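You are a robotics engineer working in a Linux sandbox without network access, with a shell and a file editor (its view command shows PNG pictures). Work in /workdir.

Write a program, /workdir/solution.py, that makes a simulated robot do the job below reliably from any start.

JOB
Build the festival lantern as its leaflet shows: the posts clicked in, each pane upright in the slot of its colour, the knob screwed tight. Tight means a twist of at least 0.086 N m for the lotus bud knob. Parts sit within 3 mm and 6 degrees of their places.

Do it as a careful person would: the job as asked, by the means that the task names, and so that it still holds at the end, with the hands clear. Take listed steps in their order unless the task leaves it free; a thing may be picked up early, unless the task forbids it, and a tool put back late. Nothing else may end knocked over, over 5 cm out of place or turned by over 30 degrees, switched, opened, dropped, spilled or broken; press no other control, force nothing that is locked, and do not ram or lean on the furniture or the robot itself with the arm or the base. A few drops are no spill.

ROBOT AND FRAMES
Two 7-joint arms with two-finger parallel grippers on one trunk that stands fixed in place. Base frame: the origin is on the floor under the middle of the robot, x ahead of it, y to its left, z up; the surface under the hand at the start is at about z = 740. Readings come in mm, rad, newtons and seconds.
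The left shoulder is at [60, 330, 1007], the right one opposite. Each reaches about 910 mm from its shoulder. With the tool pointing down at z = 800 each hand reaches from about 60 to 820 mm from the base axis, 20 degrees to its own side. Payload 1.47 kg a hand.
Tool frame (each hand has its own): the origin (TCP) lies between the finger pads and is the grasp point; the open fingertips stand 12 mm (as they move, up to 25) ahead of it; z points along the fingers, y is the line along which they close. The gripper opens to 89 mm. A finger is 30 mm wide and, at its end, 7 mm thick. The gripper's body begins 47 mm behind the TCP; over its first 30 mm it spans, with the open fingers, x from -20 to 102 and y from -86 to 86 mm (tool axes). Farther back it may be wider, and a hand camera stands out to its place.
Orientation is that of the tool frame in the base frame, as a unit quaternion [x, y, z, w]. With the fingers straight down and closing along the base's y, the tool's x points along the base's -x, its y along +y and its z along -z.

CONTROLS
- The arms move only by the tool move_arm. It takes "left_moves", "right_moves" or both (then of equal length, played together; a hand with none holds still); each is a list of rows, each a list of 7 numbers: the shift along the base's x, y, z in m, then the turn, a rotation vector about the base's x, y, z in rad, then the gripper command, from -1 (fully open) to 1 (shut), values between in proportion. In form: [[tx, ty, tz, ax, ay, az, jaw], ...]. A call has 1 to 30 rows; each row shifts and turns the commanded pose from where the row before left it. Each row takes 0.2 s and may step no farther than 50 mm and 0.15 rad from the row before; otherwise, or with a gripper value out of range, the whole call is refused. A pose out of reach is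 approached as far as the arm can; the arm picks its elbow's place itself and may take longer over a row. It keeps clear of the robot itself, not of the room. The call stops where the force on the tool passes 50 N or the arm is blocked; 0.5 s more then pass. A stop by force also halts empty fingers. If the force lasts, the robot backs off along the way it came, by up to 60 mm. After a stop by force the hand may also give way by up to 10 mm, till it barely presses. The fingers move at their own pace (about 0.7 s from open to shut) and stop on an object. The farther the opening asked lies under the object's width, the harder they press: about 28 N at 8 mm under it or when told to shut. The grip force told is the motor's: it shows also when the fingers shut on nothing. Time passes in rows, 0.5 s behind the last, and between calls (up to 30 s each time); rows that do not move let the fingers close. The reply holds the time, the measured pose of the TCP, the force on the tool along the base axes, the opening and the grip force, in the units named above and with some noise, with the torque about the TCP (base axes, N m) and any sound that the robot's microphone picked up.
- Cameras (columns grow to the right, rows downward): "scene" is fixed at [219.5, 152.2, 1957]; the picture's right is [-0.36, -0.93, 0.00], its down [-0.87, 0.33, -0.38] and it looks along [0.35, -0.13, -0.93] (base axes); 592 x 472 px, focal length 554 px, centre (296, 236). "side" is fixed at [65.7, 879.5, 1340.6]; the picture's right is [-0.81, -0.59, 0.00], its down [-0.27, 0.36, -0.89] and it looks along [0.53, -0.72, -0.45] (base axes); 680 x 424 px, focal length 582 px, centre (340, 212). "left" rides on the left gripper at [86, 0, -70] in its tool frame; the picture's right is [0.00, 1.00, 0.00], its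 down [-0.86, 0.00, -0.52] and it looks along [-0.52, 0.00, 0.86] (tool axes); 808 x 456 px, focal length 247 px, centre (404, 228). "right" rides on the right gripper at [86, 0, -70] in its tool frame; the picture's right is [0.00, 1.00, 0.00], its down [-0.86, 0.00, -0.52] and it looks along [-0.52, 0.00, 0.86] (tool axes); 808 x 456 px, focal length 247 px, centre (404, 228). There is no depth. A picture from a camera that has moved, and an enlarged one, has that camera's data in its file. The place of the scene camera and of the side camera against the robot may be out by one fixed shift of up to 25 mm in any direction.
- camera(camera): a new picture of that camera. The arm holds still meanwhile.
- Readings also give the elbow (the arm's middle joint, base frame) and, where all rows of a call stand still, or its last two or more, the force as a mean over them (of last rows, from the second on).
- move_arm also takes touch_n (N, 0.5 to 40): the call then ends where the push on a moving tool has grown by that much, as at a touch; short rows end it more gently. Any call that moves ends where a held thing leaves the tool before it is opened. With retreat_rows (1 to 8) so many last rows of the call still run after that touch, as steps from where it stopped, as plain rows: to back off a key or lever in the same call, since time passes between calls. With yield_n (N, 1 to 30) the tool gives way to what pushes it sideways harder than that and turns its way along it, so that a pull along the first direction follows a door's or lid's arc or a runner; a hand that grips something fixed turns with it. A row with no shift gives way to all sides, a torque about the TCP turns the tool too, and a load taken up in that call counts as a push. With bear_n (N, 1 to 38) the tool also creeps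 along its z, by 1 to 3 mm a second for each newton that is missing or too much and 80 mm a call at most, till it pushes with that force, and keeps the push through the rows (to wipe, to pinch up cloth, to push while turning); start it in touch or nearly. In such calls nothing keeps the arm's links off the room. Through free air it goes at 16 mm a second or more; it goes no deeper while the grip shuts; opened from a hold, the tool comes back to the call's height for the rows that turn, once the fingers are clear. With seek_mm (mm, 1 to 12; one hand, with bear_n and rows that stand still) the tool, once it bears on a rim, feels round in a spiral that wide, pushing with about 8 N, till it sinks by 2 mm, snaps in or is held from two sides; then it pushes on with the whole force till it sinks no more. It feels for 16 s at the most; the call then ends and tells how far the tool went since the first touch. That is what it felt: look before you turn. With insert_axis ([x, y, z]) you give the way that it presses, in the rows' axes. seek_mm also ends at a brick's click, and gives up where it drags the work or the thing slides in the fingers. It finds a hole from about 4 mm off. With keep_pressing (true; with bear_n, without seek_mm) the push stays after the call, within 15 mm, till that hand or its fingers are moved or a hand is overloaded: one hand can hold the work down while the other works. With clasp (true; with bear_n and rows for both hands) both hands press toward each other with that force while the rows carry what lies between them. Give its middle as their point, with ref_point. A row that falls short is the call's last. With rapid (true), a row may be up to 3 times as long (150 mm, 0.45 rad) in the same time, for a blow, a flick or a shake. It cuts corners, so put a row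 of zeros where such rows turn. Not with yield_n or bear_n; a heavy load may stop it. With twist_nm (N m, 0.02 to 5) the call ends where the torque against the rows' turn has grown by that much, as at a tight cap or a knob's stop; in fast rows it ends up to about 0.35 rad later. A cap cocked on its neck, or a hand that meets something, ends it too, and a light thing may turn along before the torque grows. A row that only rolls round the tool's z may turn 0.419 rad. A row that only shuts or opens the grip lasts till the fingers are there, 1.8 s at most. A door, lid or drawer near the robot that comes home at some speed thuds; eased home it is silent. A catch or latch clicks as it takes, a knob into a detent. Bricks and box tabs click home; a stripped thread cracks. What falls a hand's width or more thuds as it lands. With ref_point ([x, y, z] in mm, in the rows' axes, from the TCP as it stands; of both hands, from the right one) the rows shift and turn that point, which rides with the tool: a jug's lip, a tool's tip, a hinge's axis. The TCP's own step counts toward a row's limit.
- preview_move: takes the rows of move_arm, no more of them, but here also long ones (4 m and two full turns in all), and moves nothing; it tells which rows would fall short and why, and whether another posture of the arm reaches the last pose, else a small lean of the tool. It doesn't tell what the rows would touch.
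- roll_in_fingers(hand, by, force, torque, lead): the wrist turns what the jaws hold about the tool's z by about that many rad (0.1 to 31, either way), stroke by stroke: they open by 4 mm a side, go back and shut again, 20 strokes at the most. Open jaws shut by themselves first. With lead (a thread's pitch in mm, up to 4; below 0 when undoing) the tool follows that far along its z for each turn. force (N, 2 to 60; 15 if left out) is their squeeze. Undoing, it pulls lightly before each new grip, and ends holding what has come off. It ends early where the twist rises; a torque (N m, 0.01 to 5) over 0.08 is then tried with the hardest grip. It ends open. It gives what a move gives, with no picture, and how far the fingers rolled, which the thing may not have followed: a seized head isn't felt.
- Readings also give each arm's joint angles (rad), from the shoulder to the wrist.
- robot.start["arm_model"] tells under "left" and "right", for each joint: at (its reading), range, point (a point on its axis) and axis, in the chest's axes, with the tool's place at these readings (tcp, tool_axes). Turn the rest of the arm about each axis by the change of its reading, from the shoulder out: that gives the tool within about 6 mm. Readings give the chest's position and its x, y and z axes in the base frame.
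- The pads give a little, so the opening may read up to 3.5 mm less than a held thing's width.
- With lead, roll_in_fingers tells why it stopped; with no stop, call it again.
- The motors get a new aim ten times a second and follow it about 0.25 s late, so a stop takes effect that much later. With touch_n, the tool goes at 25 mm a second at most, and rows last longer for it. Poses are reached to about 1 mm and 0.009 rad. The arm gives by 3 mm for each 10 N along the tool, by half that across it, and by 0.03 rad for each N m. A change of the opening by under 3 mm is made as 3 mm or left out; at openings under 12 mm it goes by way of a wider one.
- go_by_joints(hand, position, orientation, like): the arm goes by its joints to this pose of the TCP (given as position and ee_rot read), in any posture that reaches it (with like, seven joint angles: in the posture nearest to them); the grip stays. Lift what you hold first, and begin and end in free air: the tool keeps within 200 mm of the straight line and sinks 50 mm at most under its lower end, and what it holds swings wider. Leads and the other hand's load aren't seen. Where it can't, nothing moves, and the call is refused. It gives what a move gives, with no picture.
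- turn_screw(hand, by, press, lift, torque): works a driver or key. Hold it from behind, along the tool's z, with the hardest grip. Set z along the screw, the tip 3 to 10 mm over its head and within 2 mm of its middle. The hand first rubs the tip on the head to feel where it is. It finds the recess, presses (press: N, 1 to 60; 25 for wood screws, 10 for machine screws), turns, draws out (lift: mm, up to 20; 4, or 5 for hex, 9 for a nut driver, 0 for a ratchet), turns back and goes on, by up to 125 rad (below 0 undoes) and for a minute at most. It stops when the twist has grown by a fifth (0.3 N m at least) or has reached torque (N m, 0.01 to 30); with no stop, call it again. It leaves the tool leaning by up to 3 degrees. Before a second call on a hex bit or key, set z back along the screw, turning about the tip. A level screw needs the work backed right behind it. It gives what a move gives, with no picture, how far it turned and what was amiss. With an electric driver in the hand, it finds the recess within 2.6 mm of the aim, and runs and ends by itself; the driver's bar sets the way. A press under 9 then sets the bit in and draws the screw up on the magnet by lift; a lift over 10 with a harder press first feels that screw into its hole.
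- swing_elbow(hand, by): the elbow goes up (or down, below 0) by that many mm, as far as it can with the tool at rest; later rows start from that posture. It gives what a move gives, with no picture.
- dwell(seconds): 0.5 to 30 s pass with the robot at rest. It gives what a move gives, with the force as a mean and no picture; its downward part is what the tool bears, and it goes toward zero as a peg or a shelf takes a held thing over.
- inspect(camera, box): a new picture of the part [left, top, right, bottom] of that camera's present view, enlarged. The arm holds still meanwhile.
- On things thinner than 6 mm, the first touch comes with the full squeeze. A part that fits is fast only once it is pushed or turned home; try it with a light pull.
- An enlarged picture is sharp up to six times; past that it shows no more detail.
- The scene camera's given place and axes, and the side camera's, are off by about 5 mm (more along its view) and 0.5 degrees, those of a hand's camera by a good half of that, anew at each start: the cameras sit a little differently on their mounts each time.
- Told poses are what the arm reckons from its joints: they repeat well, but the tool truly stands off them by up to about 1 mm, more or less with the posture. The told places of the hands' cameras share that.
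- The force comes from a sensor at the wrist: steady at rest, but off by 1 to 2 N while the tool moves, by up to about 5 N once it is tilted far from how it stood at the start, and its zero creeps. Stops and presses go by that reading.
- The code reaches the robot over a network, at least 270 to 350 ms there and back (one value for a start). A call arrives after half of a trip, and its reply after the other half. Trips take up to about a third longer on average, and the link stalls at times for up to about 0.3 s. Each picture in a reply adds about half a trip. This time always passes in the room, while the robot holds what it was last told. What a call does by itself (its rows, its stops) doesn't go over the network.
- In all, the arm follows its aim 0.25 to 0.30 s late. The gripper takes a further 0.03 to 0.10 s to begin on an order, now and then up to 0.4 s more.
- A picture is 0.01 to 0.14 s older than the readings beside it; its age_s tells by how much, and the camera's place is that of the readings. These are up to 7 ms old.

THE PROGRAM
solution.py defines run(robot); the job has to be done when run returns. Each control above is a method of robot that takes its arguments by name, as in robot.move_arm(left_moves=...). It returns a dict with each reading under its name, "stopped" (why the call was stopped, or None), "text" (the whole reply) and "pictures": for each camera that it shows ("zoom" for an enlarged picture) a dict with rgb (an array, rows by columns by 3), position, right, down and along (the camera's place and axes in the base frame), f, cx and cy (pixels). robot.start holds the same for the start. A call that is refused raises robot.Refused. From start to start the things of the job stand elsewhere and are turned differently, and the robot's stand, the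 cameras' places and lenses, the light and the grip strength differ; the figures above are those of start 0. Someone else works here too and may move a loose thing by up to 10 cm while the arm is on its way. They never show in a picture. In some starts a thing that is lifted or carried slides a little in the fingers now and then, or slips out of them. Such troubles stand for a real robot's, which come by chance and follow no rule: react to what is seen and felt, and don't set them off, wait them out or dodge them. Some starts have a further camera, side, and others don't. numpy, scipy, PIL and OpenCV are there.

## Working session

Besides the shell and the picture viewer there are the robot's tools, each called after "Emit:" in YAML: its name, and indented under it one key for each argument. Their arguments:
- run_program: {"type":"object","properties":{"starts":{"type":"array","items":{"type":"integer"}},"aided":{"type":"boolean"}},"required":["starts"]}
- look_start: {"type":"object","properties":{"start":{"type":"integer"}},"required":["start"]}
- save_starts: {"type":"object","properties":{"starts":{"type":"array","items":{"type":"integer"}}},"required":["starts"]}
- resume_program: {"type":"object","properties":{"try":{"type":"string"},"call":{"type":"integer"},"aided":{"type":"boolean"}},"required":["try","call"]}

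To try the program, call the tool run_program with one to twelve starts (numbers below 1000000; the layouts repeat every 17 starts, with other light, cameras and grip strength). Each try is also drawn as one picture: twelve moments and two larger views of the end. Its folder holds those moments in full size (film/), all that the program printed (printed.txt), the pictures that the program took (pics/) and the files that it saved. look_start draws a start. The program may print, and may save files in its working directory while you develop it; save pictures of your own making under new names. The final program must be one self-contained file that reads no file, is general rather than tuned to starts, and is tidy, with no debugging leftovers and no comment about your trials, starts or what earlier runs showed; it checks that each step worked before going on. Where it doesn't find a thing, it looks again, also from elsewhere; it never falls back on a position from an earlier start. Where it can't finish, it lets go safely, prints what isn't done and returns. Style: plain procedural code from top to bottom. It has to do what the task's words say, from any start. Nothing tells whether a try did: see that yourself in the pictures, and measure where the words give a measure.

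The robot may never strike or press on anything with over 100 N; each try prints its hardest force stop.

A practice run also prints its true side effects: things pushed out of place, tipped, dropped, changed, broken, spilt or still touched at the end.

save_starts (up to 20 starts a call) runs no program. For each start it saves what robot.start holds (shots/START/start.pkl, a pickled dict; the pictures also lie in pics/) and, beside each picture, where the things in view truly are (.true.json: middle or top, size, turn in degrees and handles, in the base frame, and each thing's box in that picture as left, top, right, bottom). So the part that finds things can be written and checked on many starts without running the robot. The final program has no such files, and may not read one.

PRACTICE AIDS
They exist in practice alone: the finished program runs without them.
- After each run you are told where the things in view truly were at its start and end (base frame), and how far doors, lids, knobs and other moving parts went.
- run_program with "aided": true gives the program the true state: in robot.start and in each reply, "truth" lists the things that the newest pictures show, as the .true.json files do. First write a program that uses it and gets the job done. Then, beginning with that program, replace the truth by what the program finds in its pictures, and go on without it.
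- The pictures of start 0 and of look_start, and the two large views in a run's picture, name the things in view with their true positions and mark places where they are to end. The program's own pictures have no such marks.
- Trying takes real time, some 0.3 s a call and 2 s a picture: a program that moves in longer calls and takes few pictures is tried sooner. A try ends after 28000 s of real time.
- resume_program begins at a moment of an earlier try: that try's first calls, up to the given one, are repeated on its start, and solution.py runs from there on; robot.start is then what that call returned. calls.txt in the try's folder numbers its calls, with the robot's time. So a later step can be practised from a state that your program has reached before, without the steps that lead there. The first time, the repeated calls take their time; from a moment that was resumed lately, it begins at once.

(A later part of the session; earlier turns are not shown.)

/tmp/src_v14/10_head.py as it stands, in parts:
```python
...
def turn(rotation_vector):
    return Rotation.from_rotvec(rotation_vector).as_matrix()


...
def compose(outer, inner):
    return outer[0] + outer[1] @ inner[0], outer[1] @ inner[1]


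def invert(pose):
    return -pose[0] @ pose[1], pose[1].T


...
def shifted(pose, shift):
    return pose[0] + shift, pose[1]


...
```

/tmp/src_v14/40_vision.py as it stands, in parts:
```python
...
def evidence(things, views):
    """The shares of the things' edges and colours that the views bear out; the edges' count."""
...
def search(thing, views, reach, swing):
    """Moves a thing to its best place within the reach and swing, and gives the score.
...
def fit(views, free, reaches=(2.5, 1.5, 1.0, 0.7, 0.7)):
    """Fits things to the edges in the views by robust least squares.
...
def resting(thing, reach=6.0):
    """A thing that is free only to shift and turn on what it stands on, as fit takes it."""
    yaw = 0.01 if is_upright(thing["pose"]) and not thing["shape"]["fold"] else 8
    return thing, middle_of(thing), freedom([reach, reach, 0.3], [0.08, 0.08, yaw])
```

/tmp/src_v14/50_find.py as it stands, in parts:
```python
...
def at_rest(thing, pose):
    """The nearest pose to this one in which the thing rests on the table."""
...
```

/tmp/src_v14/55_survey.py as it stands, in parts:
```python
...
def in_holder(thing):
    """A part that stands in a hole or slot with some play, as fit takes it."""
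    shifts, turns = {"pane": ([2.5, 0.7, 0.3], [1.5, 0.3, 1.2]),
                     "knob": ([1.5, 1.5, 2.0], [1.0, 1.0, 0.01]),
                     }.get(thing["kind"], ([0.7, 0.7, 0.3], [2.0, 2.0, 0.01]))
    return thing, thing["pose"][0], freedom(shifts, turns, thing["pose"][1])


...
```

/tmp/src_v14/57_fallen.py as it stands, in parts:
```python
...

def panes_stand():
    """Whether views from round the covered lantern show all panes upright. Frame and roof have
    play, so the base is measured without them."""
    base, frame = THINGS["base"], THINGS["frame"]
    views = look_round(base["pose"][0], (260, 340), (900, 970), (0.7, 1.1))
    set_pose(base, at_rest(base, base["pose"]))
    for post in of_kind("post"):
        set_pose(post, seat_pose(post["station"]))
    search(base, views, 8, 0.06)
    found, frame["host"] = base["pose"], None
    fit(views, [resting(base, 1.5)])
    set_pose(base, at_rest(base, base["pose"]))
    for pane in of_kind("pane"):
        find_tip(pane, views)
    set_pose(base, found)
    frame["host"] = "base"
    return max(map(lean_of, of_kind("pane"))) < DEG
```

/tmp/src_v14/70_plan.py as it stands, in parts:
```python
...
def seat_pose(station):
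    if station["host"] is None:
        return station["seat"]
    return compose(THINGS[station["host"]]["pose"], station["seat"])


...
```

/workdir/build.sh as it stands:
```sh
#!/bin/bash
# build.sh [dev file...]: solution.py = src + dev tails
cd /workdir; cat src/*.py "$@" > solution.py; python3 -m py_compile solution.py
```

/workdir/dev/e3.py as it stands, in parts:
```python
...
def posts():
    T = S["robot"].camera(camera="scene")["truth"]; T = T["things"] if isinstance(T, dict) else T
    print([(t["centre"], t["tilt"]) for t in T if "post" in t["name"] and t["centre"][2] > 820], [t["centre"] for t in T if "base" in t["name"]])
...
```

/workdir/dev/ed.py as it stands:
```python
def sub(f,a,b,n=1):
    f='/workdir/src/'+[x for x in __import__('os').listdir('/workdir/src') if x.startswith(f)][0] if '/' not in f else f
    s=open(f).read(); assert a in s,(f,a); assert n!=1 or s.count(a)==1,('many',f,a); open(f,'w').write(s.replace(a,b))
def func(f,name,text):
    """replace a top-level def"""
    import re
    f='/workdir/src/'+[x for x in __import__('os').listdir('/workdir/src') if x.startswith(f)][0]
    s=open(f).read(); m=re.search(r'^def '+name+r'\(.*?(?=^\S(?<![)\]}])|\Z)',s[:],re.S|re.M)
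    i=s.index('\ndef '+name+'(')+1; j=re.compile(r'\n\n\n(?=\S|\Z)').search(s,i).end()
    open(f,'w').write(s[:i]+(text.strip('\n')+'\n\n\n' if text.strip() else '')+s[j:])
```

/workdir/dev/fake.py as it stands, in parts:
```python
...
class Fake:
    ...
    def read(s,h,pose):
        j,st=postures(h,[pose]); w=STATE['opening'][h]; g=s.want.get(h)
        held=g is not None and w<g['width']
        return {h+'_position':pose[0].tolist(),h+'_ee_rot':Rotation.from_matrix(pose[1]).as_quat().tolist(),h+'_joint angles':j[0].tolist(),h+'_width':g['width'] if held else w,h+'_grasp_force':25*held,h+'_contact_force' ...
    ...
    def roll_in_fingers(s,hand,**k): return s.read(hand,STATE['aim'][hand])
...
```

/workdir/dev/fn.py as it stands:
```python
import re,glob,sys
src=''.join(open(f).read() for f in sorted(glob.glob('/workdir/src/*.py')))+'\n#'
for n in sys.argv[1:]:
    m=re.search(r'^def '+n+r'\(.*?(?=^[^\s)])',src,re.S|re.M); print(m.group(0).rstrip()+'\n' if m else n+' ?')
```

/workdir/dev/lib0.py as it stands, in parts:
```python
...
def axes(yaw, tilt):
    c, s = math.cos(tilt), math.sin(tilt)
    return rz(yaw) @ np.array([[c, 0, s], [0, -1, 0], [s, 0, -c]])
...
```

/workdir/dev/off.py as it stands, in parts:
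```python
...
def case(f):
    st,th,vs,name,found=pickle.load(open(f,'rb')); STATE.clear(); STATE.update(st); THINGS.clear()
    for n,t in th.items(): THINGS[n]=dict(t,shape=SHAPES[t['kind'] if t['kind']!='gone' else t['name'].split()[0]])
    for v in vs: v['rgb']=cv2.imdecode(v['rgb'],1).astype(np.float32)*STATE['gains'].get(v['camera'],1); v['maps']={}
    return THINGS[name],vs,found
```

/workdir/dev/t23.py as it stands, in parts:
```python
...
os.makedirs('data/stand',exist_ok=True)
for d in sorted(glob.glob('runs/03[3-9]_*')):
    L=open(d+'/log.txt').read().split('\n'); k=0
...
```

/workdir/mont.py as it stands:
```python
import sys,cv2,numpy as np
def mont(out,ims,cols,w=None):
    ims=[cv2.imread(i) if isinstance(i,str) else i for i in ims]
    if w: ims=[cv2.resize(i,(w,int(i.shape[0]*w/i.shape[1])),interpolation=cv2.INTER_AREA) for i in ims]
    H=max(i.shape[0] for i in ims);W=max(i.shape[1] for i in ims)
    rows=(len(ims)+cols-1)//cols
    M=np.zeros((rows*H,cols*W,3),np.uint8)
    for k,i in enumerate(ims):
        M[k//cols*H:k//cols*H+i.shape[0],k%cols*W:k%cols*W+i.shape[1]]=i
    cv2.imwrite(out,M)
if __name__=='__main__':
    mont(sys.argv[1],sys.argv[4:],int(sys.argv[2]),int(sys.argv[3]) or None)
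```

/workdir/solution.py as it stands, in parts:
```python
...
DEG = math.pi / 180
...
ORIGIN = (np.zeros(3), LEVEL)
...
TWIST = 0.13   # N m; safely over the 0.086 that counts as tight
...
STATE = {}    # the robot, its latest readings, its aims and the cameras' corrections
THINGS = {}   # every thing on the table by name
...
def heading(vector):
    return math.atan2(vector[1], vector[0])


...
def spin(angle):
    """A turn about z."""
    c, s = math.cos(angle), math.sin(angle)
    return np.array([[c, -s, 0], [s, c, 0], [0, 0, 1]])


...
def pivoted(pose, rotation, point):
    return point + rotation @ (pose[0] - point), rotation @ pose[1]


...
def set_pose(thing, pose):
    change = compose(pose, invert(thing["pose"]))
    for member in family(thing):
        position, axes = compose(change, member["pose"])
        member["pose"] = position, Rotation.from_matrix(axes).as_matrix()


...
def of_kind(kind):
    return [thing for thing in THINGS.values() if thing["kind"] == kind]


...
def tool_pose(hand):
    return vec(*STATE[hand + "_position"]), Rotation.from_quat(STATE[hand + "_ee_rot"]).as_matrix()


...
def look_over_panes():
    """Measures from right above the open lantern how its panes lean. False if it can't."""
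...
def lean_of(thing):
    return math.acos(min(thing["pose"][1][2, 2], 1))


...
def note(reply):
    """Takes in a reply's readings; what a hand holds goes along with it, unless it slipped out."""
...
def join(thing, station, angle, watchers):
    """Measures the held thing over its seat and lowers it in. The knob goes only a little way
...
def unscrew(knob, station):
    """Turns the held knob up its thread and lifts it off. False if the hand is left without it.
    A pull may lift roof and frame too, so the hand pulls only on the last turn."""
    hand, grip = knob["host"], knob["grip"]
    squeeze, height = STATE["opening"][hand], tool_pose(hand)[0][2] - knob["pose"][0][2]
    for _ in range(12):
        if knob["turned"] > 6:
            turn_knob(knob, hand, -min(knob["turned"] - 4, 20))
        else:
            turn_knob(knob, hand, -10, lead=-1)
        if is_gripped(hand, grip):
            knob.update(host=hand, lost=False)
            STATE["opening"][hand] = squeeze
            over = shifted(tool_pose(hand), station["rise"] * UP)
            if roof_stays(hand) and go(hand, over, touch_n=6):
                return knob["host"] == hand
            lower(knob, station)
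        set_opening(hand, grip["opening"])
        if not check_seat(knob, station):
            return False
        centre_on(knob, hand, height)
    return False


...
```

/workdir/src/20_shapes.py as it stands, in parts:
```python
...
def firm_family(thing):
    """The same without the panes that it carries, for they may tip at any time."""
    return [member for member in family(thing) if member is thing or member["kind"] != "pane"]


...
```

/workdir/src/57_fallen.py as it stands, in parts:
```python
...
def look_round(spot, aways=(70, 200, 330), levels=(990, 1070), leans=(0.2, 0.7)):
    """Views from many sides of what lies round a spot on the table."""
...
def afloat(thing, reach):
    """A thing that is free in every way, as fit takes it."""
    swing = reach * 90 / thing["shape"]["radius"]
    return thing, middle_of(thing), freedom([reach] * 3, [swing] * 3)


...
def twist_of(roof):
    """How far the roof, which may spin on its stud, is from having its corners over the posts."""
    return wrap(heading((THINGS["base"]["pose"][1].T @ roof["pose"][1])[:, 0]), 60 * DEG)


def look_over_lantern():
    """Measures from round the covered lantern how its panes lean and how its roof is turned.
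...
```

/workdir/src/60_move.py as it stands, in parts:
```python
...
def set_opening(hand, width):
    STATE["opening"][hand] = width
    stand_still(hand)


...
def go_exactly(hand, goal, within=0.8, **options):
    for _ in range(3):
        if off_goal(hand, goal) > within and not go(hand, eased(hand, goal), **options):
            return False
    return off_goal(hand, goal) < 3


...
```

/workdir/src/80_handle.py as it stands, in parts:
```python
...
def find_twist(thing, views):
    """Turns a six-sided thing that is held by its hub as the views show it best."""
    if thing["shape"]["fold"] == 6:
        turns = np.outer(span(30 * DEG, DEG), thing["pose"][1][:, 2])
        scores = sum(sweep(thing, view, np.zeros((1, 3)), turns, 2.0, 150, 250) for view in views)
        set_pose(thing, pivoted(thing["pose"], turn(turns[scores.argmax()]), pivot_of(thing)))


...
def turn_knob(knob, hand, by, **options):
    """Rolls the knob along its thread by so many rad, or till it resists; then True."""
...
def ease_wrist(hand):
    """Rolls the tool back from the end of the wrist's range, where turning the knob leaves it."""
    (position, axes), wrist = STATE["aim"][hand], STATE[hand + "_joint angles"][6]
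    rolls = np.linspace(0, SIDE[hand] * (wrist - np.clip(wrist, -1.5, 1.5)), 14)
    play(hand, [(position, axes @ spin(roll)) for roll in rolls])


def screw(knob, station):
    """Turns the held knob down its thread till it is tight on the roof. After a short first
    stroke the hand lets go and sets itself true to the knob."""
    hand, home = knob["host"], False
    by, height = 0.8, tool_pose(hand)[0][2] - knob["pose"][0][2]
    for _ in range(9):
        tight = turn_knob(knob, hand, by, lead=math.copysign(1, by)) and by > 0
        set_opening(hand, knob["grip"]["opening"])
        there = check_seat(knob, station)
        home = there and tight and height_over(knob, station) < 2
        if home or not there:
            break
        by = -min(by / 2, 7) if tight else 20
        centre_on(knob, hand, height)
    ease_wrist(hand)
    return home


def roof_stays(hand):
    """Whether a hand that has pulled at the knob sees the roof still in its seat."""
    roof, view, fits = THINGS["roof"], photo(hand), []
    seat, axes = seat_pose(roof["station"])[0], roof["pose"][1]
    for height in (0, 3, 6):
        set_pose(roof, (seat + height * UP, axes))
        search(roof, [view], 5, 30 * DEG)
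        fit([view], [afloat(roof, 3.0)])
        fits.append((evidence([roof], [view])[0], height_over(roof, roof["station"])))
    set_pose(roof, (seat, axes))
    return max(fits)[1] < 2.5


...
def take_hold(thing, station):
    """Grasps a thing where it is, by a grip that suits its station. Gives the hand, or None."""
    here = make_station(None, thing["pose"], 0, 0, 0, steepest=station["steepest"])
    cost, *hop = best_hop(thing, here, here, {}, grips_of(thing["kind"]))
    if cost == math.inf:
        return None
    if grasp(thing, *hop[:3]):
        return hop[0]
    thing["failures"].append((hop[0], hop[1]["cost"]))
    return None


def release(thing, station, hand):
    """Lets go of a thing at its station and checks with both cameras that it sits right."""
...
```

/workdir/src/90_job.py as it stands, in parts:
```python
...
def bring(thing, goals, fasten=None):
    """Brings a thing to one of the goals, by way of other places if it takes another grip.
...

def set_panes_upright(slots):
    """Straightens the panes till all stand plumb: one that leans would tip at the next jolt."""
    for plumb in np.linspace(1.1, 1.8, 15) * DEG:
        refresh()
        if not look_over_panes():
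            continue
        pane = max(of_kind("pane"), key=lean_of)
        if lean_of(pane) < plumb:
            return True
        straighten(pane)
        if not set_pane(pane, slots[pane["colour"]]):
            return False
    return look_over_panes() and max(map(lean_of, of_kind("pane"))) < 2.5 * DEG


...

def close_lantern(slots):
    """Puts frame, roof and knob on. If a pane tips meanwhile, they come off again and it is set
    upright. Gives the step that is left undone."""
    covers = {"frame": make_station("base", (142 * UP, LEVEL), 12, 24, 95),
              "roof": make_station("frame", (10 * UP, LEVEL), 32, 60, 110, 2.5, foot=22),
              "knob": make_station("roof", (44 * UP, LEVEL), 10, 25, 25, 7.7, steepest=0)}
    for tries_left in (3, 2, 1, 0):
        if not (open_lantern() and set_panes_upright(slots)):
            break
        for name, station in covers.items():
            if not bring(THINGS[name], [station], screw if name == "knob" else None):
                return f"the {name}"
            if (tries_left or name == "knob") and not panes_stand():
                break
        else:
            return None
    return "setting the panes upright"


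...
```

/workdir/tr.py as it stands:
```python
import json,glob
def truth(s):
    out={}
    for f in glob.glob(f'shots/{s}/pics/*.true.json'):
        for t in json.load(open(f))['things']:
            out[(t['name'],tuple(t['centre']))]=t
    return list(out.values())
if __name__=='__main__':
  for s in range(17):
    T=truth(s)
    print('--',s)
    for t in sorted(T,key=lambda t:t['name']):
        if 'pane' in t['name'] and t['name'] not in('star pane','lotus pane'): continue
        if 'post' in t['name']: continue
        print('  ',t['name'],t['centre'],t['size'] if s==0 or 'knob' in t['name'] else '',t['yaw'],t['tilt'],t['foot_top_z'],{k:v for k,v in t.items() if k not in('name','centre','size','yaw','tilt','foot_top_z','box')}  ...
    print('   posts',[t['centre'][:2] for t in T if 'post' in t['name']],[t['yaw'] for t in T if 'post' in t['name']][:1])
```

```bash
cd /workdir && python3 dev/fn.py draw_top make_grip best_stance; grep -n -A16 '^ROUND_GRIPS' src/*.py | cut -d- -f3- | cut -c1-130
```

```text
def draw_top():
    shape = new_shape("frame", 6)
    add_round(shape, [(16, 0), (16, 32)], "lacquer", rings=[1])
    add_round(shape, [(3, 32), (3, 64)], "white", rings=[0, 1])
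    for k, corner in enumerate(ring_of(POST_RING, 0)):
        add_round(shape, [(9.5, 0), (9.5, 6)], "lacquer", corner[:2], [1])
        add_ring(shape, 4.3, 6, corner[:2])
        add_box(shape, (64.3, 74.3), (-32, 32), (0, 6), "lacquer", (60 * k + 30) * DEG, [0, 2])
        add_box(shape, (16, 64.3), (-4, 4), (0, 6), "lacquer", (60 * k + 30) * DEG, [1, 3])
    shape = new_shape("roof", 6)
    eaves, crown = ring_of(104, 3), ring_of(18, 29)
    add_solid(shape, np.r_[eaves - 3 * UP, eaves, crown], "silk")
    add_round(shape, [(18, 28), (18, 44)], "lacquer", rings=[1])
    add_ring(shape, 4, 44)
    for k in range(6):
        add_line(shape, eaves[k - 1], eaves[k])
        for aside in (-1.5, 1.5):
            shift = spin(60 * k * DEG) @ vec(0, aside, 1.5)
            add_line(shape, crown[k] + shift, eaves[k] + shift)

def make_grip(point, yaw, tilt, deep, aside, width, cost):
    """A grip that has a point of the thing on the pads, so deep behind their ends and so aside."""
    axes = tool_axes(yaw * DEG, tilt * DEG)
    return {"pose": (point - axes @ vec(aside, 0, fingertip(width) - deep), axes), "tilt": tilt,
            "width": width, "opening": width + (12 if width < 10 else 15), "cost": cost,
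            "slack": 4, "places": True}

def best_stance(hand, tree, thing, pose, rise, grip, angles=None):
    """The easiest way to have this grip on a thing at a pose, which may be any of those that look
    alike: its cost and that turn of the thing. There must be room to rise and to back off."""
    fold, near, tools = thing["shape"]["fold"] or 96, [], []
    for angle in angles or np.arange(fold) * 2 * math.pi / fold:
        tool = compose((pose[0], pose[1] @ spin(angle)), grip["pose"])
        if is_within_reach(hand, tool):
            tips, body = np.minimum(table_gaps(tool, grip["width"]),
                                    table_gaps(tool, grip["opening"]))
            near += [(angle, tool)] * bool(tips > 0.2 and body > 8)
    for angle, tool in (near[k] for k in thinned(len(near), 30)):
        _, lean, roll = split_axes(hand, tool)
        cost = 0.15 * abs(roll) + 0.8 * abs(lean[0]) + 1.5 * max(lean[1], 0)
        if lean[1] < 0.65 and abs(lean[0]) < 1.0:
            tools.append((cost, angle, [tool, shifted(tool, rise * UP), backed(tool)]))
    if not tools:
        return math.inf, 0.0
    joints, strain = postures(hand, [pose for _, _, poses in tools for pose in poses])
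    strain, best = strain.reshape(-1, 3).max(1), (math.inf, 0.0)
    costs = np.array([cost for cost, _, _ in tools]) + 1.5 * strain ** 3
    for k in np.argsort(costs):
        if strain[k] > 1 or costs[k] >= best[0]:
            continue
        tool, risen, _ = tools[k][2]
        arm = arm_gaps(tree, hand, joints[3 * k:3 * k + 3]).min()
        gap = hand_gap(tree, tool, grip["opening"]) if arm > 4 else 0
        if gap > 1.5:
            gap = min(gap, *(hand_gap(tree, shut, grip["width"]) for shut in (tool, risen)),
                      *(hand_gap(tree, backed(tool, back), grip["opening"]) for back in (30, BACK)))
        if gap > 1.5:
            cost = costs[k] + 0.12 * max(8 - gap, 0) + 0.05 * max(25 - arm, 0)
            best = min(best, (cost, tools[k][1]))
    return best

src/70_plan.py:7:ROUND_GRIPS = {
    "lamp": [(30, 22, 10.5, (22, 13), 0, 0.0, (45, 35, 55, 65)),
             (12, 81, 59, (10,), 0, 3.5, (45, 55, 65))],
    "drum": [(54, 27, 4, (22, 13), 0, 0.0, (0, 20, 35, 50, 62, 72, 90)),
             (54, 46, 4, (7,), 0, 1.0, (30, 35, 40, 45, 50, 58, 65)),
             (14, 55, 51, (3,), -12, 3.0, (40, 45, 50, 58, 65))],
    "post": [(12, 115, 60, (22,), 0, 0.0, (0, 15, 30, 45))],
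    "frame": [(32, 18, 9, (22, 13), 0, 0.0, (0, 15, 30, 45, 60))],
    "roof": [(36, 36, 30.5, (22, 13), 0, 0.0, (0, 15, 30, 45, 60))],
}
# Where a fallen part may be pinched aslant: the width there, the axis of that width (None for a
# round part), the corners of a box of such places, and the most slant in degrees.
PINCHES = {"post": [(12, None, (0, 0, 6), (0, 0, 120), 62)],
           "lamp": [(30, None, (0, 0, 10), (0, 0, 22), 35)],
           "drum": [(54, None, (0, 0, 12), (0, 0, 38), 20), (52, 2, (-9, -9, 26), (9, 9, 26), 20)],
           "knob": [(26.6, None, (0, 0, 16), (0, 0, 20), 50), (39, 2, (0, 0, 20), (0, 0, 20), 15)],
           "pane": [(5, 1, (-26, 0, 4), (26, 0, 114), 40), (59, 0, (0, -2, 8), (0, 2, 110), 25)]}
```

```bash
cd /workdir && cat > /tmp/e.py <<'EOF'
exec(open('/workdir/dev/ed.py').read())
sub('80','''        tight = turn_knob(knob, hand, by, lead=math.copysign(1, by)) and by > 0
''','''        tight = turn_knob(knob, hand, by, **{"lead": 1} if by > 0 else {}) and by > 0
''')
sub('80','''def roof_stays(hand):''','''def loosen(knob):
    """Turns the tight knob back till it no longer clamps the roof. False if it is not grasped."""
    hand = take_hold(knob, knob["station"])
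    if hand:
        turn_knob(knob, hand, -4)
        set_opening(hand, knob["grip"]["opening"])
        ease_wrist(hand)
        release(knob, knob["station"], hand)
    return hand is not None


def roof_stays(hand):''')
s=open('/workdir/src/80_handle.py').read().rstrip('\n')
s+='''


def square(roof):
    """Takes a roof that has spun on its stud and turns it till its corners are over the posts."""
    hand = take_hold(roof, roof["station"])
    if hand:
        back = spin(-twist_of(roof))
        go_exactly(hand, pivoted(tool_pose(hand), back, roof["pose"][0]), touch_n=8)
        release(roof, roof["station"], hand)


'''
open('/workdir/src/80_handle.py','w').write(s)
sub('90','''def close_lantern(slots):''','''def panes_stand():
    return max(map(lean_of, of_kind("pane"))) < 2.5 * DEG


def put_on(cover, station):
    """Puts frame, roof or knob on and looks the lantern over. A roof that has spun meanwhile is
    turned back."""
    roof, knob = THINGS["roof"], THINGS["knob"]
    for tries_left in (3, 2, 1, 0):
        if not bring(cover, [station], screw if cover is knob else None):
            return False
        look_over_lantern()
        spun = roof["host"] and abs(twist_of(roof)) > (4.5 if cover is knob else 2.5) * DEG
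        if not (spun and tries_left and panes_stand()):
            break
        if cover is roof or loosen(knob):
            square(roof)
    return True


def close_lantern(slots):''')
sub('90','''            if not bring(THINGS[name], [station], screw if name == "knob" else None):
''','''            if not put_on(THINGS[name], station):
''')
sub('90','''        else:
            return None
    return "setting the panes upright"''','''        else:
            return None if abs(twist_of(THINGS["roof"])) < 6 * DEG else "setting the roof square"
    return "setting the panes upright"''')
sub('90','''    return look_over_panes() and max(map(lean_of, of_kind("pane"))) < 2.5 * DEG
''','''    return look_over_panes() and panes_stand()
''')
# move panes_stand before its first use
s=open('/workdir/src/90_job.py').read()
blk='''def panes_stand():
    return max(map(lean_of, of_kind("pane"))) < 2.5 * DEG


'''
s=s.replace(blk,'').replace('def set_panes_upright(slots):',blk+'def set_panes_upright(slots):')
open('/workdir/src/90_job.py','w').write(s)
EOF
python3 /tmp/e.py; tail -c 200 src/57_fallen.py | cat -A | tail -5; head -3 src/60_move.py; tail -c 100 src/80_handle.py | cat -A | tail -4; head -3 src/90_job.py | cat -A; ./build.sh && python3 -m pyflakes solution.py 2>&1 | head; awk 'length>100' solution.py | head
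sed -i "s#runs/03\[3-9\]_\*#runs/044_*#" dev/t23.py; python3 dev/t23.py; ls runs/044_start3 | head -30; grep -n "panes_stand" runs/044_start3/log.txt
```

```text
    for pane in of_kind("pane"):$
        find_tip(pane, views)$
    frame["host"] = "base"$
$
$
# ---------------------------------------------------------------- moving

def is_gripped(hand, grip):
(tool_pose(hand), back, roof["pose"][0]), touch_n=8)$
        release(roof, roof["station"], hand)$
$
$
# ---------------------------------------------------------------- the job$
$
def put_back(thing, stations):$
python3.13: No module named pyflakes
runs/044_start3 85 7
runs/044_start3 322 7
runs/044_start3 472 7
runs/044_start3 672 7
calls.txt
ck1110.bin
ck1145.bin
ck1224.bin
ck1298.bin
ck1344.bin
ck1388.bin
ck1406.bin
ck1436.bin
ck1462.bin
ck1520.bin
f0005.jpg
f0006.jpg
f0007.jpg
f0008.jpg
f0009.jpg
f0010.jpg
f0011.jpg
f0012.jpg
f0013.jpg
f0014.jpg
f0015.jpg
f0018.jpg
f0019.jpg
f0020.jpg
f0021.jpg
f0022.jpg
f0023.jpg
f0024.jpg
f0025.jpg
290:CHECKPOINT 1224 panes_stand 
291:> panes_stand
352:< panes_stand False (14s)
777:CHECKPOINT 1388 panes_stand 
778:> panes_stand
839:< panes_stand True (14s)
923:CHECKPOINT 1436 panes_stand 
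924:> panes_stand
993:< panes_stand True (14s)
1162:CHECKPOINT 1520 panes_stand 
1163:> panes_stand
1228:< panes_stand True (11s)
```

```bash
cd /workdir && cat > /tmp/e.py <<'EOF'
exec(open('/workdir/dev/ed.py').read())
func('80','turn_knob','''
def turn_knob(knob, hand, by, along):
    """Rolls the knob on its thread by so many rad, or till it resists; then True. A hand that is
    to go along the thread with it also pulls when it undoes."""
    lead = {"lead": math.copysign(1, by)} if along else {}
    note(STATE["robot"].roll_in_fingers(hand=hand, by=by, force=15, torque=TWIST if by > 0 else 1,
                                        **lead))
    STATE["aim"][hand] = tool_pose(hand)
    knob["turned"] = max(knob["turned"] + STATE["fingers rolled"], 0.0)
    return "torque asked" in str(STATE["stopped"])
''')
sub('80','by, **{"lead": 1} if by > 0 else {}) and','by, along=by > 0) and')
sub('80','turn_knob(knob, hand, -4)','turn_knob(knob, hand, -4, along=False)')
sub('80','turn_knob(knob, hand, -min(knob["turned"] - 4, 20))','turn_knob(knob, hand, -min(knob["turned"] - 4, 20), along=False)')
sub('80','turn_knob(knob, hand, -10, lead=-1)','turn_knob(knob, hand, -10, along=True)')
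EOF
python3 /tmp/e.py; ./build.sh; awk 'length>100' solution.py | head
cat > dev/t26.py <<'EOF'
exec(open('/workdir/dev/off.py').read())
rng=np.random.default_rng(5)
for f in sorted(glob.glob('data/stand/*'))[int(sys.argv[1])::int(sys.argv[2])]:
    out=[]
    for k in range(3):
        base,views,_=case(f); look_round=lambda *a: views; p0=base['pose']; THINGS['frame']['host']='base'
        for v in views: v['error']=ORIGIN
        if k: set_pose(base,(p0[0]+np.r_[rng.uniform(-4,4,2),0],spin(rng.uniform(-1,1)*(2,10)[k-1]*DEG)@p0[1]))
        look_over_lantern(); out.append(''.join(str(round(lean_of(p)/DEG)) for p in of_kind('pane'))+f" y{heading(base['pose'][1][:,0])/DEG:.1f}"+(f" tw{twist_of(THINGS['roof'])/DEG:.1f}" if THINGS['roof']['host']=='frame' else ''))
    print(f[11:-4], *out, sep=' | ',flush=True)
EOF
nproc; for i in 0 1 2 3; do OMP_NUM_THREADS=1 timeout 560 python3 dev/t26.py $i 4 > /tmp/t26_$i.txt 2>&1 & done; wait; cat /tmp/t26_?.txt | sort
```

```text
2
031_start10_0 | 000000 y1.4 tw0.4 | 000000 y1.4 tw0.4 | 000000 y1.2 tw0.5
031_start11_0 | 000000 y49.6 tw0.8 | 000000 y49.6 tw0.8 | 000000 y49.5 tw0.9
031_start13_0 | 000000 y-37.6 tw0.9 | 000000 y-37.6 tw0.8 | 000000 y-37.6 tw0.9
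031_start14_0 | 000000 y24.8 tw0.6 | 000000 y24.7 tw0.7 | 000000 y24.7 tw0.6
031_start3_0 | 700000 y6.9 tw-0.4 | 700000 y7.2 tw-0.7 | 700000 y7.0 tw-0.4
031_start5_0 | 000000 y-36.3 tw0.5 | 000000 y-36.3 tw0.4 | 000000 y-36.2 tw0.3
031_start8_0 | 000000 y-29.6 tw0.8 | 000000 y-29.5 tw0.6 | 000000 y-29.5 tw0.6
032_start3_0 | 700000 y6.9 | 700000 y7.3 | 700000 y7.0
032_start3_1 | 700000 y7.1 tw-1.0 | 700000 y6.9 tw-0.8 | 700000 y6.8 tw-0.8
032_start3_2 | 700000 y7.2 tw-0.3 | 700000 y7.3 tw-0.4 | 700000 y7.3 tw-0.5
033_start3_0 | 700000 y7.1 | 700000 y7.4 | 700000 y7.2
033_start3_1 | 700000 y7.9 tw-0.3 | 700000 y6.8 tw0.9 | 000000 y6.7 tw0.6
033_start3_2 | 000000 y6.4 | 000000 y6.6 | 000000 y6.7
033_start3_3 | 070000 y7.6 tw-0.6 | 000000 y7.1 tw-0.3 | 000000 y6.9 tw0.3
033_start3_4 | 000000 y7.2 tw0.3 | 000000 y7.1 tw0.3 | 000000 y7.1 tw0.3
034_start1_0 | 070000 y-20.6 | 070000 y-20.6 | 070000 y-20.6
034_start1_1 | 000000 y-20.6 | 000000 y-20.6 | 000000 y-20.6
034_start1_2 | 000000 y-20.6 tw0.1 | 000000 y-20.5 tw0.0 | 000000 y-20.5 tw0.0
034_start1_3 | 000000 y-23.6 tw0.5 | 000000 y-23.5 tw0.5 | 000000 y-23.4 tw0.5
035_start3_0 | 700000 y7.3 tw0.8 | 700000 y7.4 tw0.7 | 700000 y7.9 tw0.2
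044_start3_0 | 700000 y7.0 tw1.5 | 700000 y8.2 tw0.2 | 700000 y7.6 tw0.8
044_start3_1 | 000000 y7.4 | 000000 y7.4 | 000000 y7.5
044_start3_2 | 000000 y6.7 tw8.1 | 000000 y6.6 tw8.2 | 000000 y7.1 tw7.8
044_start3_3 | 000000 y8.2 tw7.9 | 000000 y8.1 tw8.0 | 000000 y8.1 tw7.9
```

```bash
cd /workdir && sed -n '/^def find_tip/,$p' data/src_v14/57_fallen.py; python3 dev/fn.py fit evidence | cut -c1-130
```

```text
def find_tip(pane, views):
    """Sets a pane upright, or tipped against either rail where the views clearly show that."""
    base, shares = THINGS["base"], {}
    home, (foot, axes) = base["pose"], seat_pose(pane["station"])
    poses = {lean: (foot, turn(lean * DEG * axes[:, 0]) @ axes) for lean in (0, 6.7, -6.7)}
    for lean, pose in poses.items():
        set_pose(pane, pose)
        fit(views, [resting(base, 1.0), in_holder(pane)])
        shares[lean] = evidence([pane], views)[0]
        set_pose(base, home)
    shares[0] = max(shares[0] + 0.15, 0.73)
    set_pose(pane, poses[max(shares, key=shares.get)])


def panes_stand():
    """Whether views from round the covered lantern show all panes upright. Frame and roof have
    play, so the base is measured without them."""
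    base, frame = THINGS["base"], THINGS["frame"]
    views = look_round(base["pose"][0], (260, 340), (900, 970), (0.7, 1.1))
    set_pose(base, at_rest(base, base["pose"]))
    for post in of_kind("post"):
        set_pose(post, seat_pose(post["station"]))
    search(base, views, 8, 0.06)
    found, frame["host"] = base["pose"], None
    fit(views, [resting(base, 1.5)])
    set_pose(base, at_rest(base, base["pose"]))
    for pane in of_kind("pane"):
        find_tip(pane, views)
    set_pose(base, found)
    frame["host"] = "base"
    return max(map(lean_of, of_kind("pane"))) < DEG


def fit(views, free, reaches=(2.5, 1.5, 1.0, 0.7, 0.7)):
    """Fits things to the edges in the views by robust least squares.

    free lists (thing, pivot, freedom); each thing's riders go with it. Each view may be a little
    off as well, the first hand's least. Gives the covariance of the things' poses."""
    weights = [weight for _, _, weight in free]
    for view in views:
        shift, angle = (0.8, 0.15) if view["camera"] in HANDS else (2.0, 0.1)
        if view["camera"] == views[0]["camera"] in HANDS:
            shift, angle = 0.1, 0.03
        weights.append(freedom([shift] * 3, [angle] * 3))
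        view["error"] = ORIGIN
    prior = np.zeros((6 * len(weights), 6 * len(weights)))
    for k, weight in enumerate(weights):
        prior[6 * k:6 * k + 6, 6 * k:6 * k + 6] = weight
    pivots = [carry(invert(thing["pose"]), pivot) for thing, pivot, _ in free]
    moved = np.zeros(len(prior))
    for reach in reaches:
        matrix, pull = prior.copy(), -prior @ moved
        for (v, view), (k, (thing, _, _)) in itertools.product(enumerate(views), enumerate(free)):
            points, normals = edges_in_sight(view, firm_family(thing), 500)
            if len(points) < 8:
                continue
            offsets, seen = edge_offsets(view, points, normals, reach)
            eye, size = eye_of(view), pixel_size(view, points)
            rows = np.zeros((len(points), len(weights), 6))
            rows[:, k] = np.c_[normals, np.cross(points - carry(thing["pose"], pivots[k]), normals)]
            rows[:, len(free) + v] = -np.c_[normals @ eye[1],
                                            np.cross(points - eye[0], normals) @ eye[1]]
            rows = rows.reshape(len(points), -1)
            trust = seen / (1 + (offsets / np.maximum(0.5 * reach, 0.5 * size)) ** 2)
            trust *= min(0.5, 60 / len(points)) / (0.2 ** 2 + (0.4 * size) ** 2)
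            matrix += rows.T * trust @ rows
            pull += rows.T @ (trust * offsets)
        step = np.linalg.solve(matrix, pull)
        moved += step
        changes = [(change[:3], turn(change[3:])) for change in step.reshape(-1, 6)]
        for (thing, _, _), pivot, (shift, rotation) in zip(free, pivots, changes):
            pose = pivoted(thing["pose"], rotation, carry(thing["pose"], pivot))
            set_pose(thing, shifted(pose, shift))
        for view, change in zip(views, changes[len(free):]):
            view["error"] = compose(view["error"], change)
    return np.linalg.inv(matrix)[:6 * len(free), :6 * len(free)]

def evidence(things, views):
    """The shares of the things' edges and colours that the views bear out; the edges' count."""
    found, alike = [np.zeros(0)], [np.zeros(0)]
    for view in views:
        points, normals = edges_in_sight(view, things, 400)
        dots, colours = dots_in_sight(view, things, 200)
        if len(points) < 8 or not len(dots):
            continue
        offsets, seen = edge_offsets(view, points, normals, 1.0)
        found.append(seen & (np.abs(offsets) < 0.45 + 0.5 * pixel_size(view, points)))
        tints = chroma(sample(view["rgb"], project(view, dots)))
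        alike += [likeness(tints[colours == c], COLOUR_NAMES[c]) for c in set(colours)]
    found, alike = np.concatenate(found), np.concatenate(alike)
    return (found.mean(), alike.mean(), len(found)) if len(found) else (0.0, 0.0, 0)
```

```bash
cd /workdir && cat > dev/t27.py <<'EOF'
exec(open('/workdir/dev/off.py').read())
import inspect
rng=np.random.default_rng(5)
SH=[]
def find_tip(pane, views):
    base, shares = THINGS["base"], {}
    home, (foot, axes) = base["pose"], seat_pose(pane["station"])
    poses = {lean: (foot, turn(lean * DEG * axes[:, 0]) @ axes) for lean in (0, 6.7, -6.7)}
    for lean, pose in poses.items():
        set_pose(pane, pose)
        fit(views, [resting(base, 1.0), in_holder(pane)])
        shares[lean] = evidence([pane], views)[0]
        set_pose(base, home)
    SH.append('/'.join(f'{v*100:.0f}' for v in shares.values()))
    shares[0] = max(shares[0] + 0.15, 0.73)
    set_pose(pane, poses[max(shares, key=shares.get)])
for name in sys.argv[1:]:
    for k in range(4):
        SH.clear()
        base,views,_=case(f'data/stand/{name}.pkl'); look_round=lambda *a: views; p0=base['pose']; THINGS['frame']['host']='base'
        for v in views: v['error']=ORIGIN
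        if k: set_pose(base,(p0[0]+np.r_[rng.uniform(-4,4,2),0],spin(rng.uniform(-1,1)*(2,10,10)[k-1]*DEG)@p0[1]))
        look_over_lantern()
        print(name,''.join(str(round(lean_of(p)/DEG)) for p in of_kind('pane')),base['pose'][0][:2],f"y{heading(base['pose'][1][:,0])/DEG:.1f}",*SH,flush=True)
EOF
OMP_NUM_THREADS=1 python3 dev/t27.py 033_start3_1 033_start3_4 > /tmp/a.txt & OMP_NUM_THREADS=1 python3 dev/t27.py 033_start3_3 044_start3_0 > /tmp/b.txt; wait; cat /tmp/a.txt /tmp/b.txt
```

```text
033_start3_1 700000 [484.98 -48.11] y7.9 54/93/49 58/48/63 74/53/50 79/50/47 64/43/47 89/53/59
033_start3_1 000000 [487.34 -47.98] y6.8 53/64/54 91/46/73 77/60/54 65/55/43 45/39/52 84/47/61
033_start3_1 700000 [485.1  -48.01] y7.8 53/93/49 69/46/63 76/54/50 77/50/48 65/42/50 89/53/59
033_start3_1 700000 [485.6  -48.51] y7.8 50/88/48 73/48/59 73/55/46 75/46/46 57/40/49 84/55/60
033_start3_4 000000 [484.39 -47.91] y7.2 94/47/55 43/45/44 88/62/58 80/44/48 64/51/51 86/55/61
033_start3_4 000000 [484.42 -47.89] y7.2 94/46/54 47/47/43 88/63/58 80/45/46 66/52/51 87/54/61
033_start3_4 000000 [484.57 -47.93] y7.2 94/46/55 45/44/41 89/62/56 77/45/48 65/52/50 88/54/61
033_start3_4 000000 [484.3  -47.99] y7.2 93/46/54 42/46/44 88/63/59 80/45/48 62/51/50 88/54/61
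033_start3_3 070000 [485.09 -48.07] y7.6 71/48/50 50/45/75 76/58/49 85/45/46 52/46/52 85/53/61
033_start3_3 000000 [484.27 -47.76] y7.0 94/49/52 87/39/63 90/59/57 84/45/47 61/44/49 88/56/60
033_start3_3 000000 [484.34 -47.67] y6.8 94/48/48 33/39/64 89/56/59 84/46/47 61/43/51 88/58/60
033_start3_3 000000 [484.29 -47.93] y7.1 94/49/51 73/42/58 89/58/56 83/46/47 61/44/48 85/56/60
044_start3_0 700000 [484.34 -49.01] y7.0 55/90/52 62/48/38 88/59/63 76/50/45 65/52/48 87/58/55
044_start3_0 700000 [484.63 -48.94] y8.0 53/93/53 45/48/50 87/62/59 78/49/49 64/53/50 89/55/61
044_start3_0 700000 [484.62 -49.32] y8.4 56/92/53 36/44/59 85/60/58 81/47/49 67/49/51 89/53/60
044_start3_0 700000 [484.62 -49.2 ] y8.3 57/91/53 60/42/60 82/59/58 80/49/49 68/49/50 89/54/61
```

```bash
cd /workdir && cat > dev/t28.py <<'EOF'
exec(open('/workdir/dev/off.py').read())
rng=np.random.default_rng(5)
for name in sys.argv[1:]:
    base,views,_=case(f'data/stand/{name}.pkl'); THINGS['frame']['host']=None
    set_pose(base, at_rest(base, base["pose"]))
    for post in of_kind("post"): set_pose(post, seat_pose(post["station"]))
    for v in views: v['error']=ORIGIN
    p0=base['pose']; print(name,p0[0][:2],f"y{heading(p0[1][:,0])/DEG:.1f}",[v['camera'] for v in views])
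    search(base,views,8,0.3); p0=base['pose']; print(' search',p0[0][:2],f"y{heading(p0[1][:,0])/DEG:.1f}")
    for k in range(9):
        set_pose(base,(p0[0]+np.r_[rng.uniform(-2.5,2.5,2),0]*(k>0),spin(rng.uniform(-1.5,1.5)*(k>0)*DEG)@p0[1]))
        out=[]
        for j in range(2):
            t=time.time(); fit(views,[resting(base,1.5)]); set_pose(base, at_rest(base, base["pose"]))
            out.append(f"{base['pose'][0][:2]} y{heading(base['pose'][1][:,0])/DEG:.1f} ev{evidence(firm_family(base),views)[0]:.3f}")
        print('  ',*out,' '.join(f"{evidence(firm_family(base),[v])[0]:.2f}" for v in views),f'{time.time()-t:.1f}s')
EOF
OMP_NUM_THREADS=1 python3 dev/t28.py 033_start3_1 > /tmp/a.txt & OMP_NUM_THREADS=1 python3 dev/t28.py 033_start3_3 044_start3_0 > /tmp/b.txt; wait; cat /tmp/a.txt /tmp/b.txt
```

```text
033_start3_1 [486.88 -46.3 ] y7.2 ['scene', 'side', 'right', 'right', 'right', 'left', 'left']
 search [486.95 -48.16] y6.4
   [487.02 -47.83] y6.8 ev0.657 [486.88 -47.82] y7.0 ev0.687 0.00 0.81 0.86 0.60 0.75 0.55 0.49 0.3s
   [485.56 -49.39] y5.9 ev0.618 [485.16 -49.31] y5.8 ev0.616 0.83 0.64 0.68 0.73 0.65 0.46 0.48 0.4s
   [486.8 -49.6] y5.0 ev0.587 [486.75 -48.77] y4.8 ev0.595 0.00 0.73 0.70 0.67 0.61 0.40 0.36 0.4s
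   [488.97 -47.24] y5.6 ev0.585 [488.59 -47.28] y5.6 ev0.581 0.00 0.69 0.70 0.56 0.60 0.45 0.42 0.3s
   [486.71 -45.76] y7.8 ev0.629 [486.82 -45.76] y7.9 ev0.627 0.00 0.75 0.68 0.52 0.61 0.70 0.46 0.4s
   [488.11 -48.43] y6.6 ev0.639 [487.69 -48.06] y6.8 ev0.668 0.00 0.78 0.82 0.63 0.76 0.51 0.44 0.4s
   [487.51 -49.25] y7.0 ev0.678 [487.21 -48.5 ] y7.2 ev0.683 0.00 0.78 0.85 0.61 0.80 0.52 0.46 0.4s
   [485.91 -46.06] y5.8 ev0.603 [485.68 -46.45] y6.4 ev0.667 1.00 0.69 0.76 0.64 0.70 0.68 0.45 0.4s
   [487.74 -46.16] y5.5 ev0.587 [487.68 -46.03] y5.5 ev0.572 0.00 0.64 0.64 0.47 0.65 0.53 0.46 0.3s
033_start3_3 [484.29 -46.28] y6.9 ['scene', 'side', 'right', 'right', 'right', 'left', 'left']
 search [485.07 -49.35] y8.2
   [485.11 -48.08] y7.6 ev0.699 [485.26 -47.78] y7.3 ev0.730 0.00 0.75 0.80 0.56 0.77 0.73 0.77 0.3s
   [484.26 -50.85] y7.4 ev0.662 [484.2  -50.11] y7.1 ev0.663 1.00 0.71 0.66 0.84 0.63 0.58 0.54 0.3s
   [484.62 -51.35] y7.1 ev0.660 [484.09 -51.45] y7.3 ev0.664 1.00 0.80 0.66 0.80 0.62 0.66 0.38 0.3s
   [487.   -48.18] y7.5 ev0.650 [486.74 -48.09] y7.4 ev0.675 0.00 0.76 0.71 0.57 0.77 0.69 0.52 0.4s
   [484.81 -47.07] y9.1 ev0.632 [485.25 -47.17] y8.8 ev0.644 0.00 0.66 0.73 0.63 0.55 0.67 0.60 0.4s
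   [486.25 -49.46] y7.8 ev0.632 [486.04 -48.82] y7.4 ev0.698 0.00 0.78 0.79 0.59 0.78 0.66 0.53 0.4s
   [485.26 -50.55] y8.2 ev0.631 [484.9  -48.96] y7.9 ev0.649 0.00 0.79 0.73 0.50 0.71 0.62 0.50 0.4s
   [484.46 -47.3 ] y6.7 ev0.746 [484.56 -47.19] y6.7 ev0.728 0.00 0.61 0.78 0.66 0.79 0.74 0.77 0.4s
   [485.61 -47.25] y7.3 ev0.698 [485.43 -47.29] y7.2 ev0.699 0.00 0.65 0.79 0.60 0.74 0.71 0.67 0.3s
044_start3_0 [485.11 -47.  ] y8.6 ['scene', 'side', 'right', 'right', 'right', 'left', 'left']
 search [484.33 -49.28] y7.0
   [484.34 -49.01] y7.0 ev0.673 [484.46 -48.74] y7.1 ev0.686 0.00 0.62 0.58 0.85 0.77 0.57 0.78 0.3s
   [484.83 -51.3 ] y6.9 ev0.618 [484.45 -50.73] y6.7 ev0.651 0.70 0.64 0.62 0.82 0.67 0.58 0.57 0.3s
   [484.08 -50.31] y6.6 ev0.627 [484.03 -49.91] y6.7 ev0.658 0.82 0.64 0.62 0.82 0.67 0.59 0.58 0.3s
   [485.69 -49.86] y5.9 ev0.596 [485.73 -49.59] y6.1 ev0.605 0.00 0.65 0.64 0.71 0.69 0.48 0.42 0.3s
   [485.11 -48.72] y7.7 ev0.745 [484.95 -48.54] y7.5 ev0.721 0.00 0.58 0.79 0.80 0.84 0.60 0.73 0.3s
   [483.22 -49.54] y7.6 ev0.674 [483.43 -49.1 ] y7.5 ev0.673 1.00 0.61 0.59 0.85 0.59 0.61 0.81 0.3s
   [484.24 -49.18] y6.5 ev0.639 [484.01 -49.25] y6.7 ev0.669 0.91 0.62 0.62 0.78 0.69 0.62 0.69 0.3s
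   [482.01 -46.98] y6.3 ev0.646 [482.07 -47.26] y6.6 ev0.631 0.50 0.63 0.61 0.54 0.66 0.61 0.77 0.3s
   [485.88 -49.28] y8.2 ev0.691 [485.73 -48.76] y8.1 ev0.708 0.00 0.73 0.78 0.62 0.77 0.63 0.69 0.3s
```

```bash
cd /workdir && python3 dev/fn.py eye_of make_view sweep | cut -c1-130; cat > dev/t27.py <<'EOF'
exec(open('/workdir/dev/off.py').read())
rng=np.random.default_rng(5)
SH=[]
OFFS=eval(os.environ.get('OFFS','(0,)'))
def find_tip(pane, views):
    base, shares = THINGS["base"], {}
    home, (foot, axes) = base["pose"], seat_pose(pane["station"])
    poses = {lean: (foot, turn(lean * DEG * axes[:, 0]) @ axes) for lean in (0, 6.7, -6.7)}
    for lean, pose in poses.items():
        shares[lean]=0
        for o in OFFS:
            set_pose(pane, shifted(pose,o*axes[:,0]))
            fit(views, [resting(base, 1.0), in_holder(pane)])
            shares[lean] = max(shares[lean],evidence([pane], views)[0])
            set_pose(base, home)
    SH.append('/'.join(f'{v*100:.0f}' for v in shares.values()))
    shares[0] = max(shares[0] + 0.15, 0.73)
    set_pose(pane, poses[max(shares, key=shares.get)])
def line_up(views, thing):
    home = thing["pose"]
    for view in views:
        if evidence(firm_family(thing), [view])[2] > 100:
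            search(thing, [view], 4, 0.03)
            fit([view], [afloat(thing, 1.5)])
            view["told"] = compose(compose(home, invert(thing["pose"])), view["told"])
            set_pose(thing, home)
def look_over_lantern():
    base, frame, roof = THINGS["base"], THINGS["frame"], THINGS["roof"]
    views = look_round(base["pose"][0], (260, 340), (900, 970), (0.7, 1.1))
    set_pose(base, at_rest(base, base["pose"]))
    for post in of_kind("post"):
        set_pose(post, seat_pose(post["station"]))
    on_base, frame["host"] = compose(invert(base["pose"]), frame["pose"]), None
    search(base, views, 8, 0.3)
    fit(views, [resting(base, 1.5)])
    set_pose(base, at_rest(base, base["pose"]))
    set_pose(frame, compose(base["pose"], on_base))
    if roof["host"] == "frame":
        find_twist(roof, views)
        fit(views, [resting(roof, 2.0)])
    line_up(views, base)
    fit(views, [resting(base, 0.5)])
    SH.append(','.join(f"{evidence(firm_family(base),[v])[0]*100:.0f}" for v in views)+' |')
    for pane in of_kind("pane"):
        find_tip(pane, views)
    frame["host"] = "base"
for name in sys.argv[1:]:
    for k in range(int(os.environ.get('N',4))):
        SH.clear()
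        base,views,_=case(f'data/stand/{name}.pkl'); look_round=lambda *a: views; p0=base['pose']; THINGS['frame']['host']='base'
        for v in views: v['error']=ORIGIN
        if k: set_pose(base,(p0[0]+np.r_[rng.uniform(-4,4,2),0],spin(rng.uniform(-1,1)*(2,10,10)[k-1]*DEG)@p0[1]))
        look_over_lantern()
        print(name,''.join(str(round(lean_of(p)/DEG)) for p in of_kind('pane')),f"y{heading(base['pose'][1][:,0])/DEG:.1f}",*SH,flush=True)
EOF
OMP_NUM_THREADS=1 python3 dev/t27.py 033_start3_1 033_start3_4 > /tmp/a.txt & OMP_NUM_THREADS=1 python3 dev/t27.py 033_start3_3 044_start3_0 > /tmp/b.txt; wait; cat /tmp/a.txt /tmp/b.txt
```

```text
def eye_of(view):
    return compose(compose(view["told"], STATE["mounts"][view["camera"]]), view["error"])

def make_view(camera, picture):
    """A picture with its camera's data, colour-balanced on the table's wood."""
    view = {"camera": camera, "told": camera_pose(picture), "error": ORIGIN, "f": picture["f"],
            "centre": vec(picture["cx"], picture["cy"]) - 0.5, "maps": {},
            "rgb": np.asarray(picture["rgb"], np.float32), **robot_in_view(camera)}
    if camera not in STATE["gains"]:
        table = grid(range(260, 1000, 12), range(-620, 620, 12), [TABLE])
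        table = table[in_sight(view, table, [])]
        if len(table) > 50:
            wood = np.median(sample(view["rgb"], project(view, table)), axis=0)
            STATE["gains"][camera] = (vec(130, 98, 66) / wood).astype(np.float32)
    view["rgb"] = view["rgb"] * STATE["gains"].get(camera, 1)
    return view

def sweep(thing, view, shifts, turns, step, most_dots, most_edges=0):
    """Scores the thing at each shift and each turn about its pivot."""
    start, pivot = thing["pose"], pivot_of(thing)
    members = family(thing) if step > 1.2 else firm_family(thing)
    shrink = shrink_for(view, middle_of(thing), step)
    scores = np.zeros((len(turns), len(shifts)))
    for row, rotation in zip(scores, turns):
        set_pose(thing, pivoted(start, turn(rotation), pivot))
        dots, colours = dots_in_sight(view, members, most_dots)
        for colour in set(colours):
            pixels = project(view, dots[colours == colour] + shifts[:, None])
            row += sample_map(view, COLOUR_NAMES[colour], shrink, pixels).sum(1) / (len(dots) + 5)
        if thing["host"] is None:
            pixels = project(view, surround(view, members, 3 + step) + shifts[:, None])
            row += 0.4 * (sample_map(view, "wood", shrink, pixels).mean(1) - 1)
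        if most_edges:
            points, normals = edges_in_sight(view, members, most_edges)
            x, y = across_edges(view, normals).T
            field = sample_map(view, "edges", shrink, project(view, points + shifts[:, None]))
            row += (field * np.c_[x * x - y * y, 2 * x * y]).sum((1, 2)) / (len(points) + 10)
    set_pose(thing, start)
    return scores

033_start3_1 700000 y7.9 0,64,83,80,80,77,75 | 50/93/49 87/42/49 88/64/54 86/46/50 71/42/54 90/54/61
033_start3_1 700000 y6.9 0,79,86,74,78,78,76 | 51/91/50 96/46/64 85/63/55 87/48/51 62/41/51 90/55/61
033_start3_1 700000 y7.8 0,66,84,82,78,76,77 | 51/92/49 70/42/50 89/63/55 87/47/52 73/44/53 89/54/60
033_start3_1 700000 y7.9 0,65,84,83,79,78,73 | 54/93/50 58/41/48 90/63/53 88/48/52 65/44/53 90/57/61
033_start3_4 000000 y7.2 0,71,82,81,83,72,76 | 91/51/52 90/47/67 86/64/51 85/45/51 72/45/49 88/53/59
033_start3_4 000000 y7.2 0,72,82,81,84,74,78 | 91/51/52 80/46/70 83/65/50 86/45/49 66/44/52 88/53/59
033_start3_4 000000 y7.2 0,72,82,80,82,75,76 | 94/50/53 87/48/74 84/65/50 87/44/49 69/45/51 88/53/60
033_start3_4 000000 y7.3 0,71,81,79,83,73,78 | 93/52/52 73/45/56 88/64/56 85/45/49 64/44/56 88/55/59
033_start3_3 000000 y7.7 0,63,83,78,79,75,80 | 92/51/53 64/46/60 90/63/54 87/45/52 63/45/50 89/58/62
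033_start3_3 000000 y7.0 0,64,83,74,79,80,79 | 92/52/55 67/43/66 91/65/57 84/45/51 58/45/49 90/58/62
033_start3_3 000000 y6.8 0,66,84,80,79,76,80 | 92/50/53 56/43/65 91/64/53 86/45/52 56/45/48 91/57/63
033_start3_3 000000 y7.1 0,68,82,75,79,79,82 | 93/50/53 50/45/61 91/64/56 85/46/51 69/45/49 90/58/62
044_start3_0 700000 y7.1 0,70,82,87,85,66,82 | 56/88/53 56/44/58 89/62/53 88/44/48 66/46/49 90/54/59
044_start3_0 700000 y8.0 0,66,81,87,83,69,79 | 57/90/54 50/41/58 88/62/55 87/45/47 69/47/50 90/56/60
044_start3_0 700000 y8.4 0,71,82,88,84,66,85 | 56/89/52 60/44/67 85/59/53 88/46/49 69/45/53 89/53/62
044_start3_0 700000 y8.4 0,72,83,88,85,66,81 | 55/88/52 60/41/69 85/59/53 88/44/49 68/45/52 90/54/61
```

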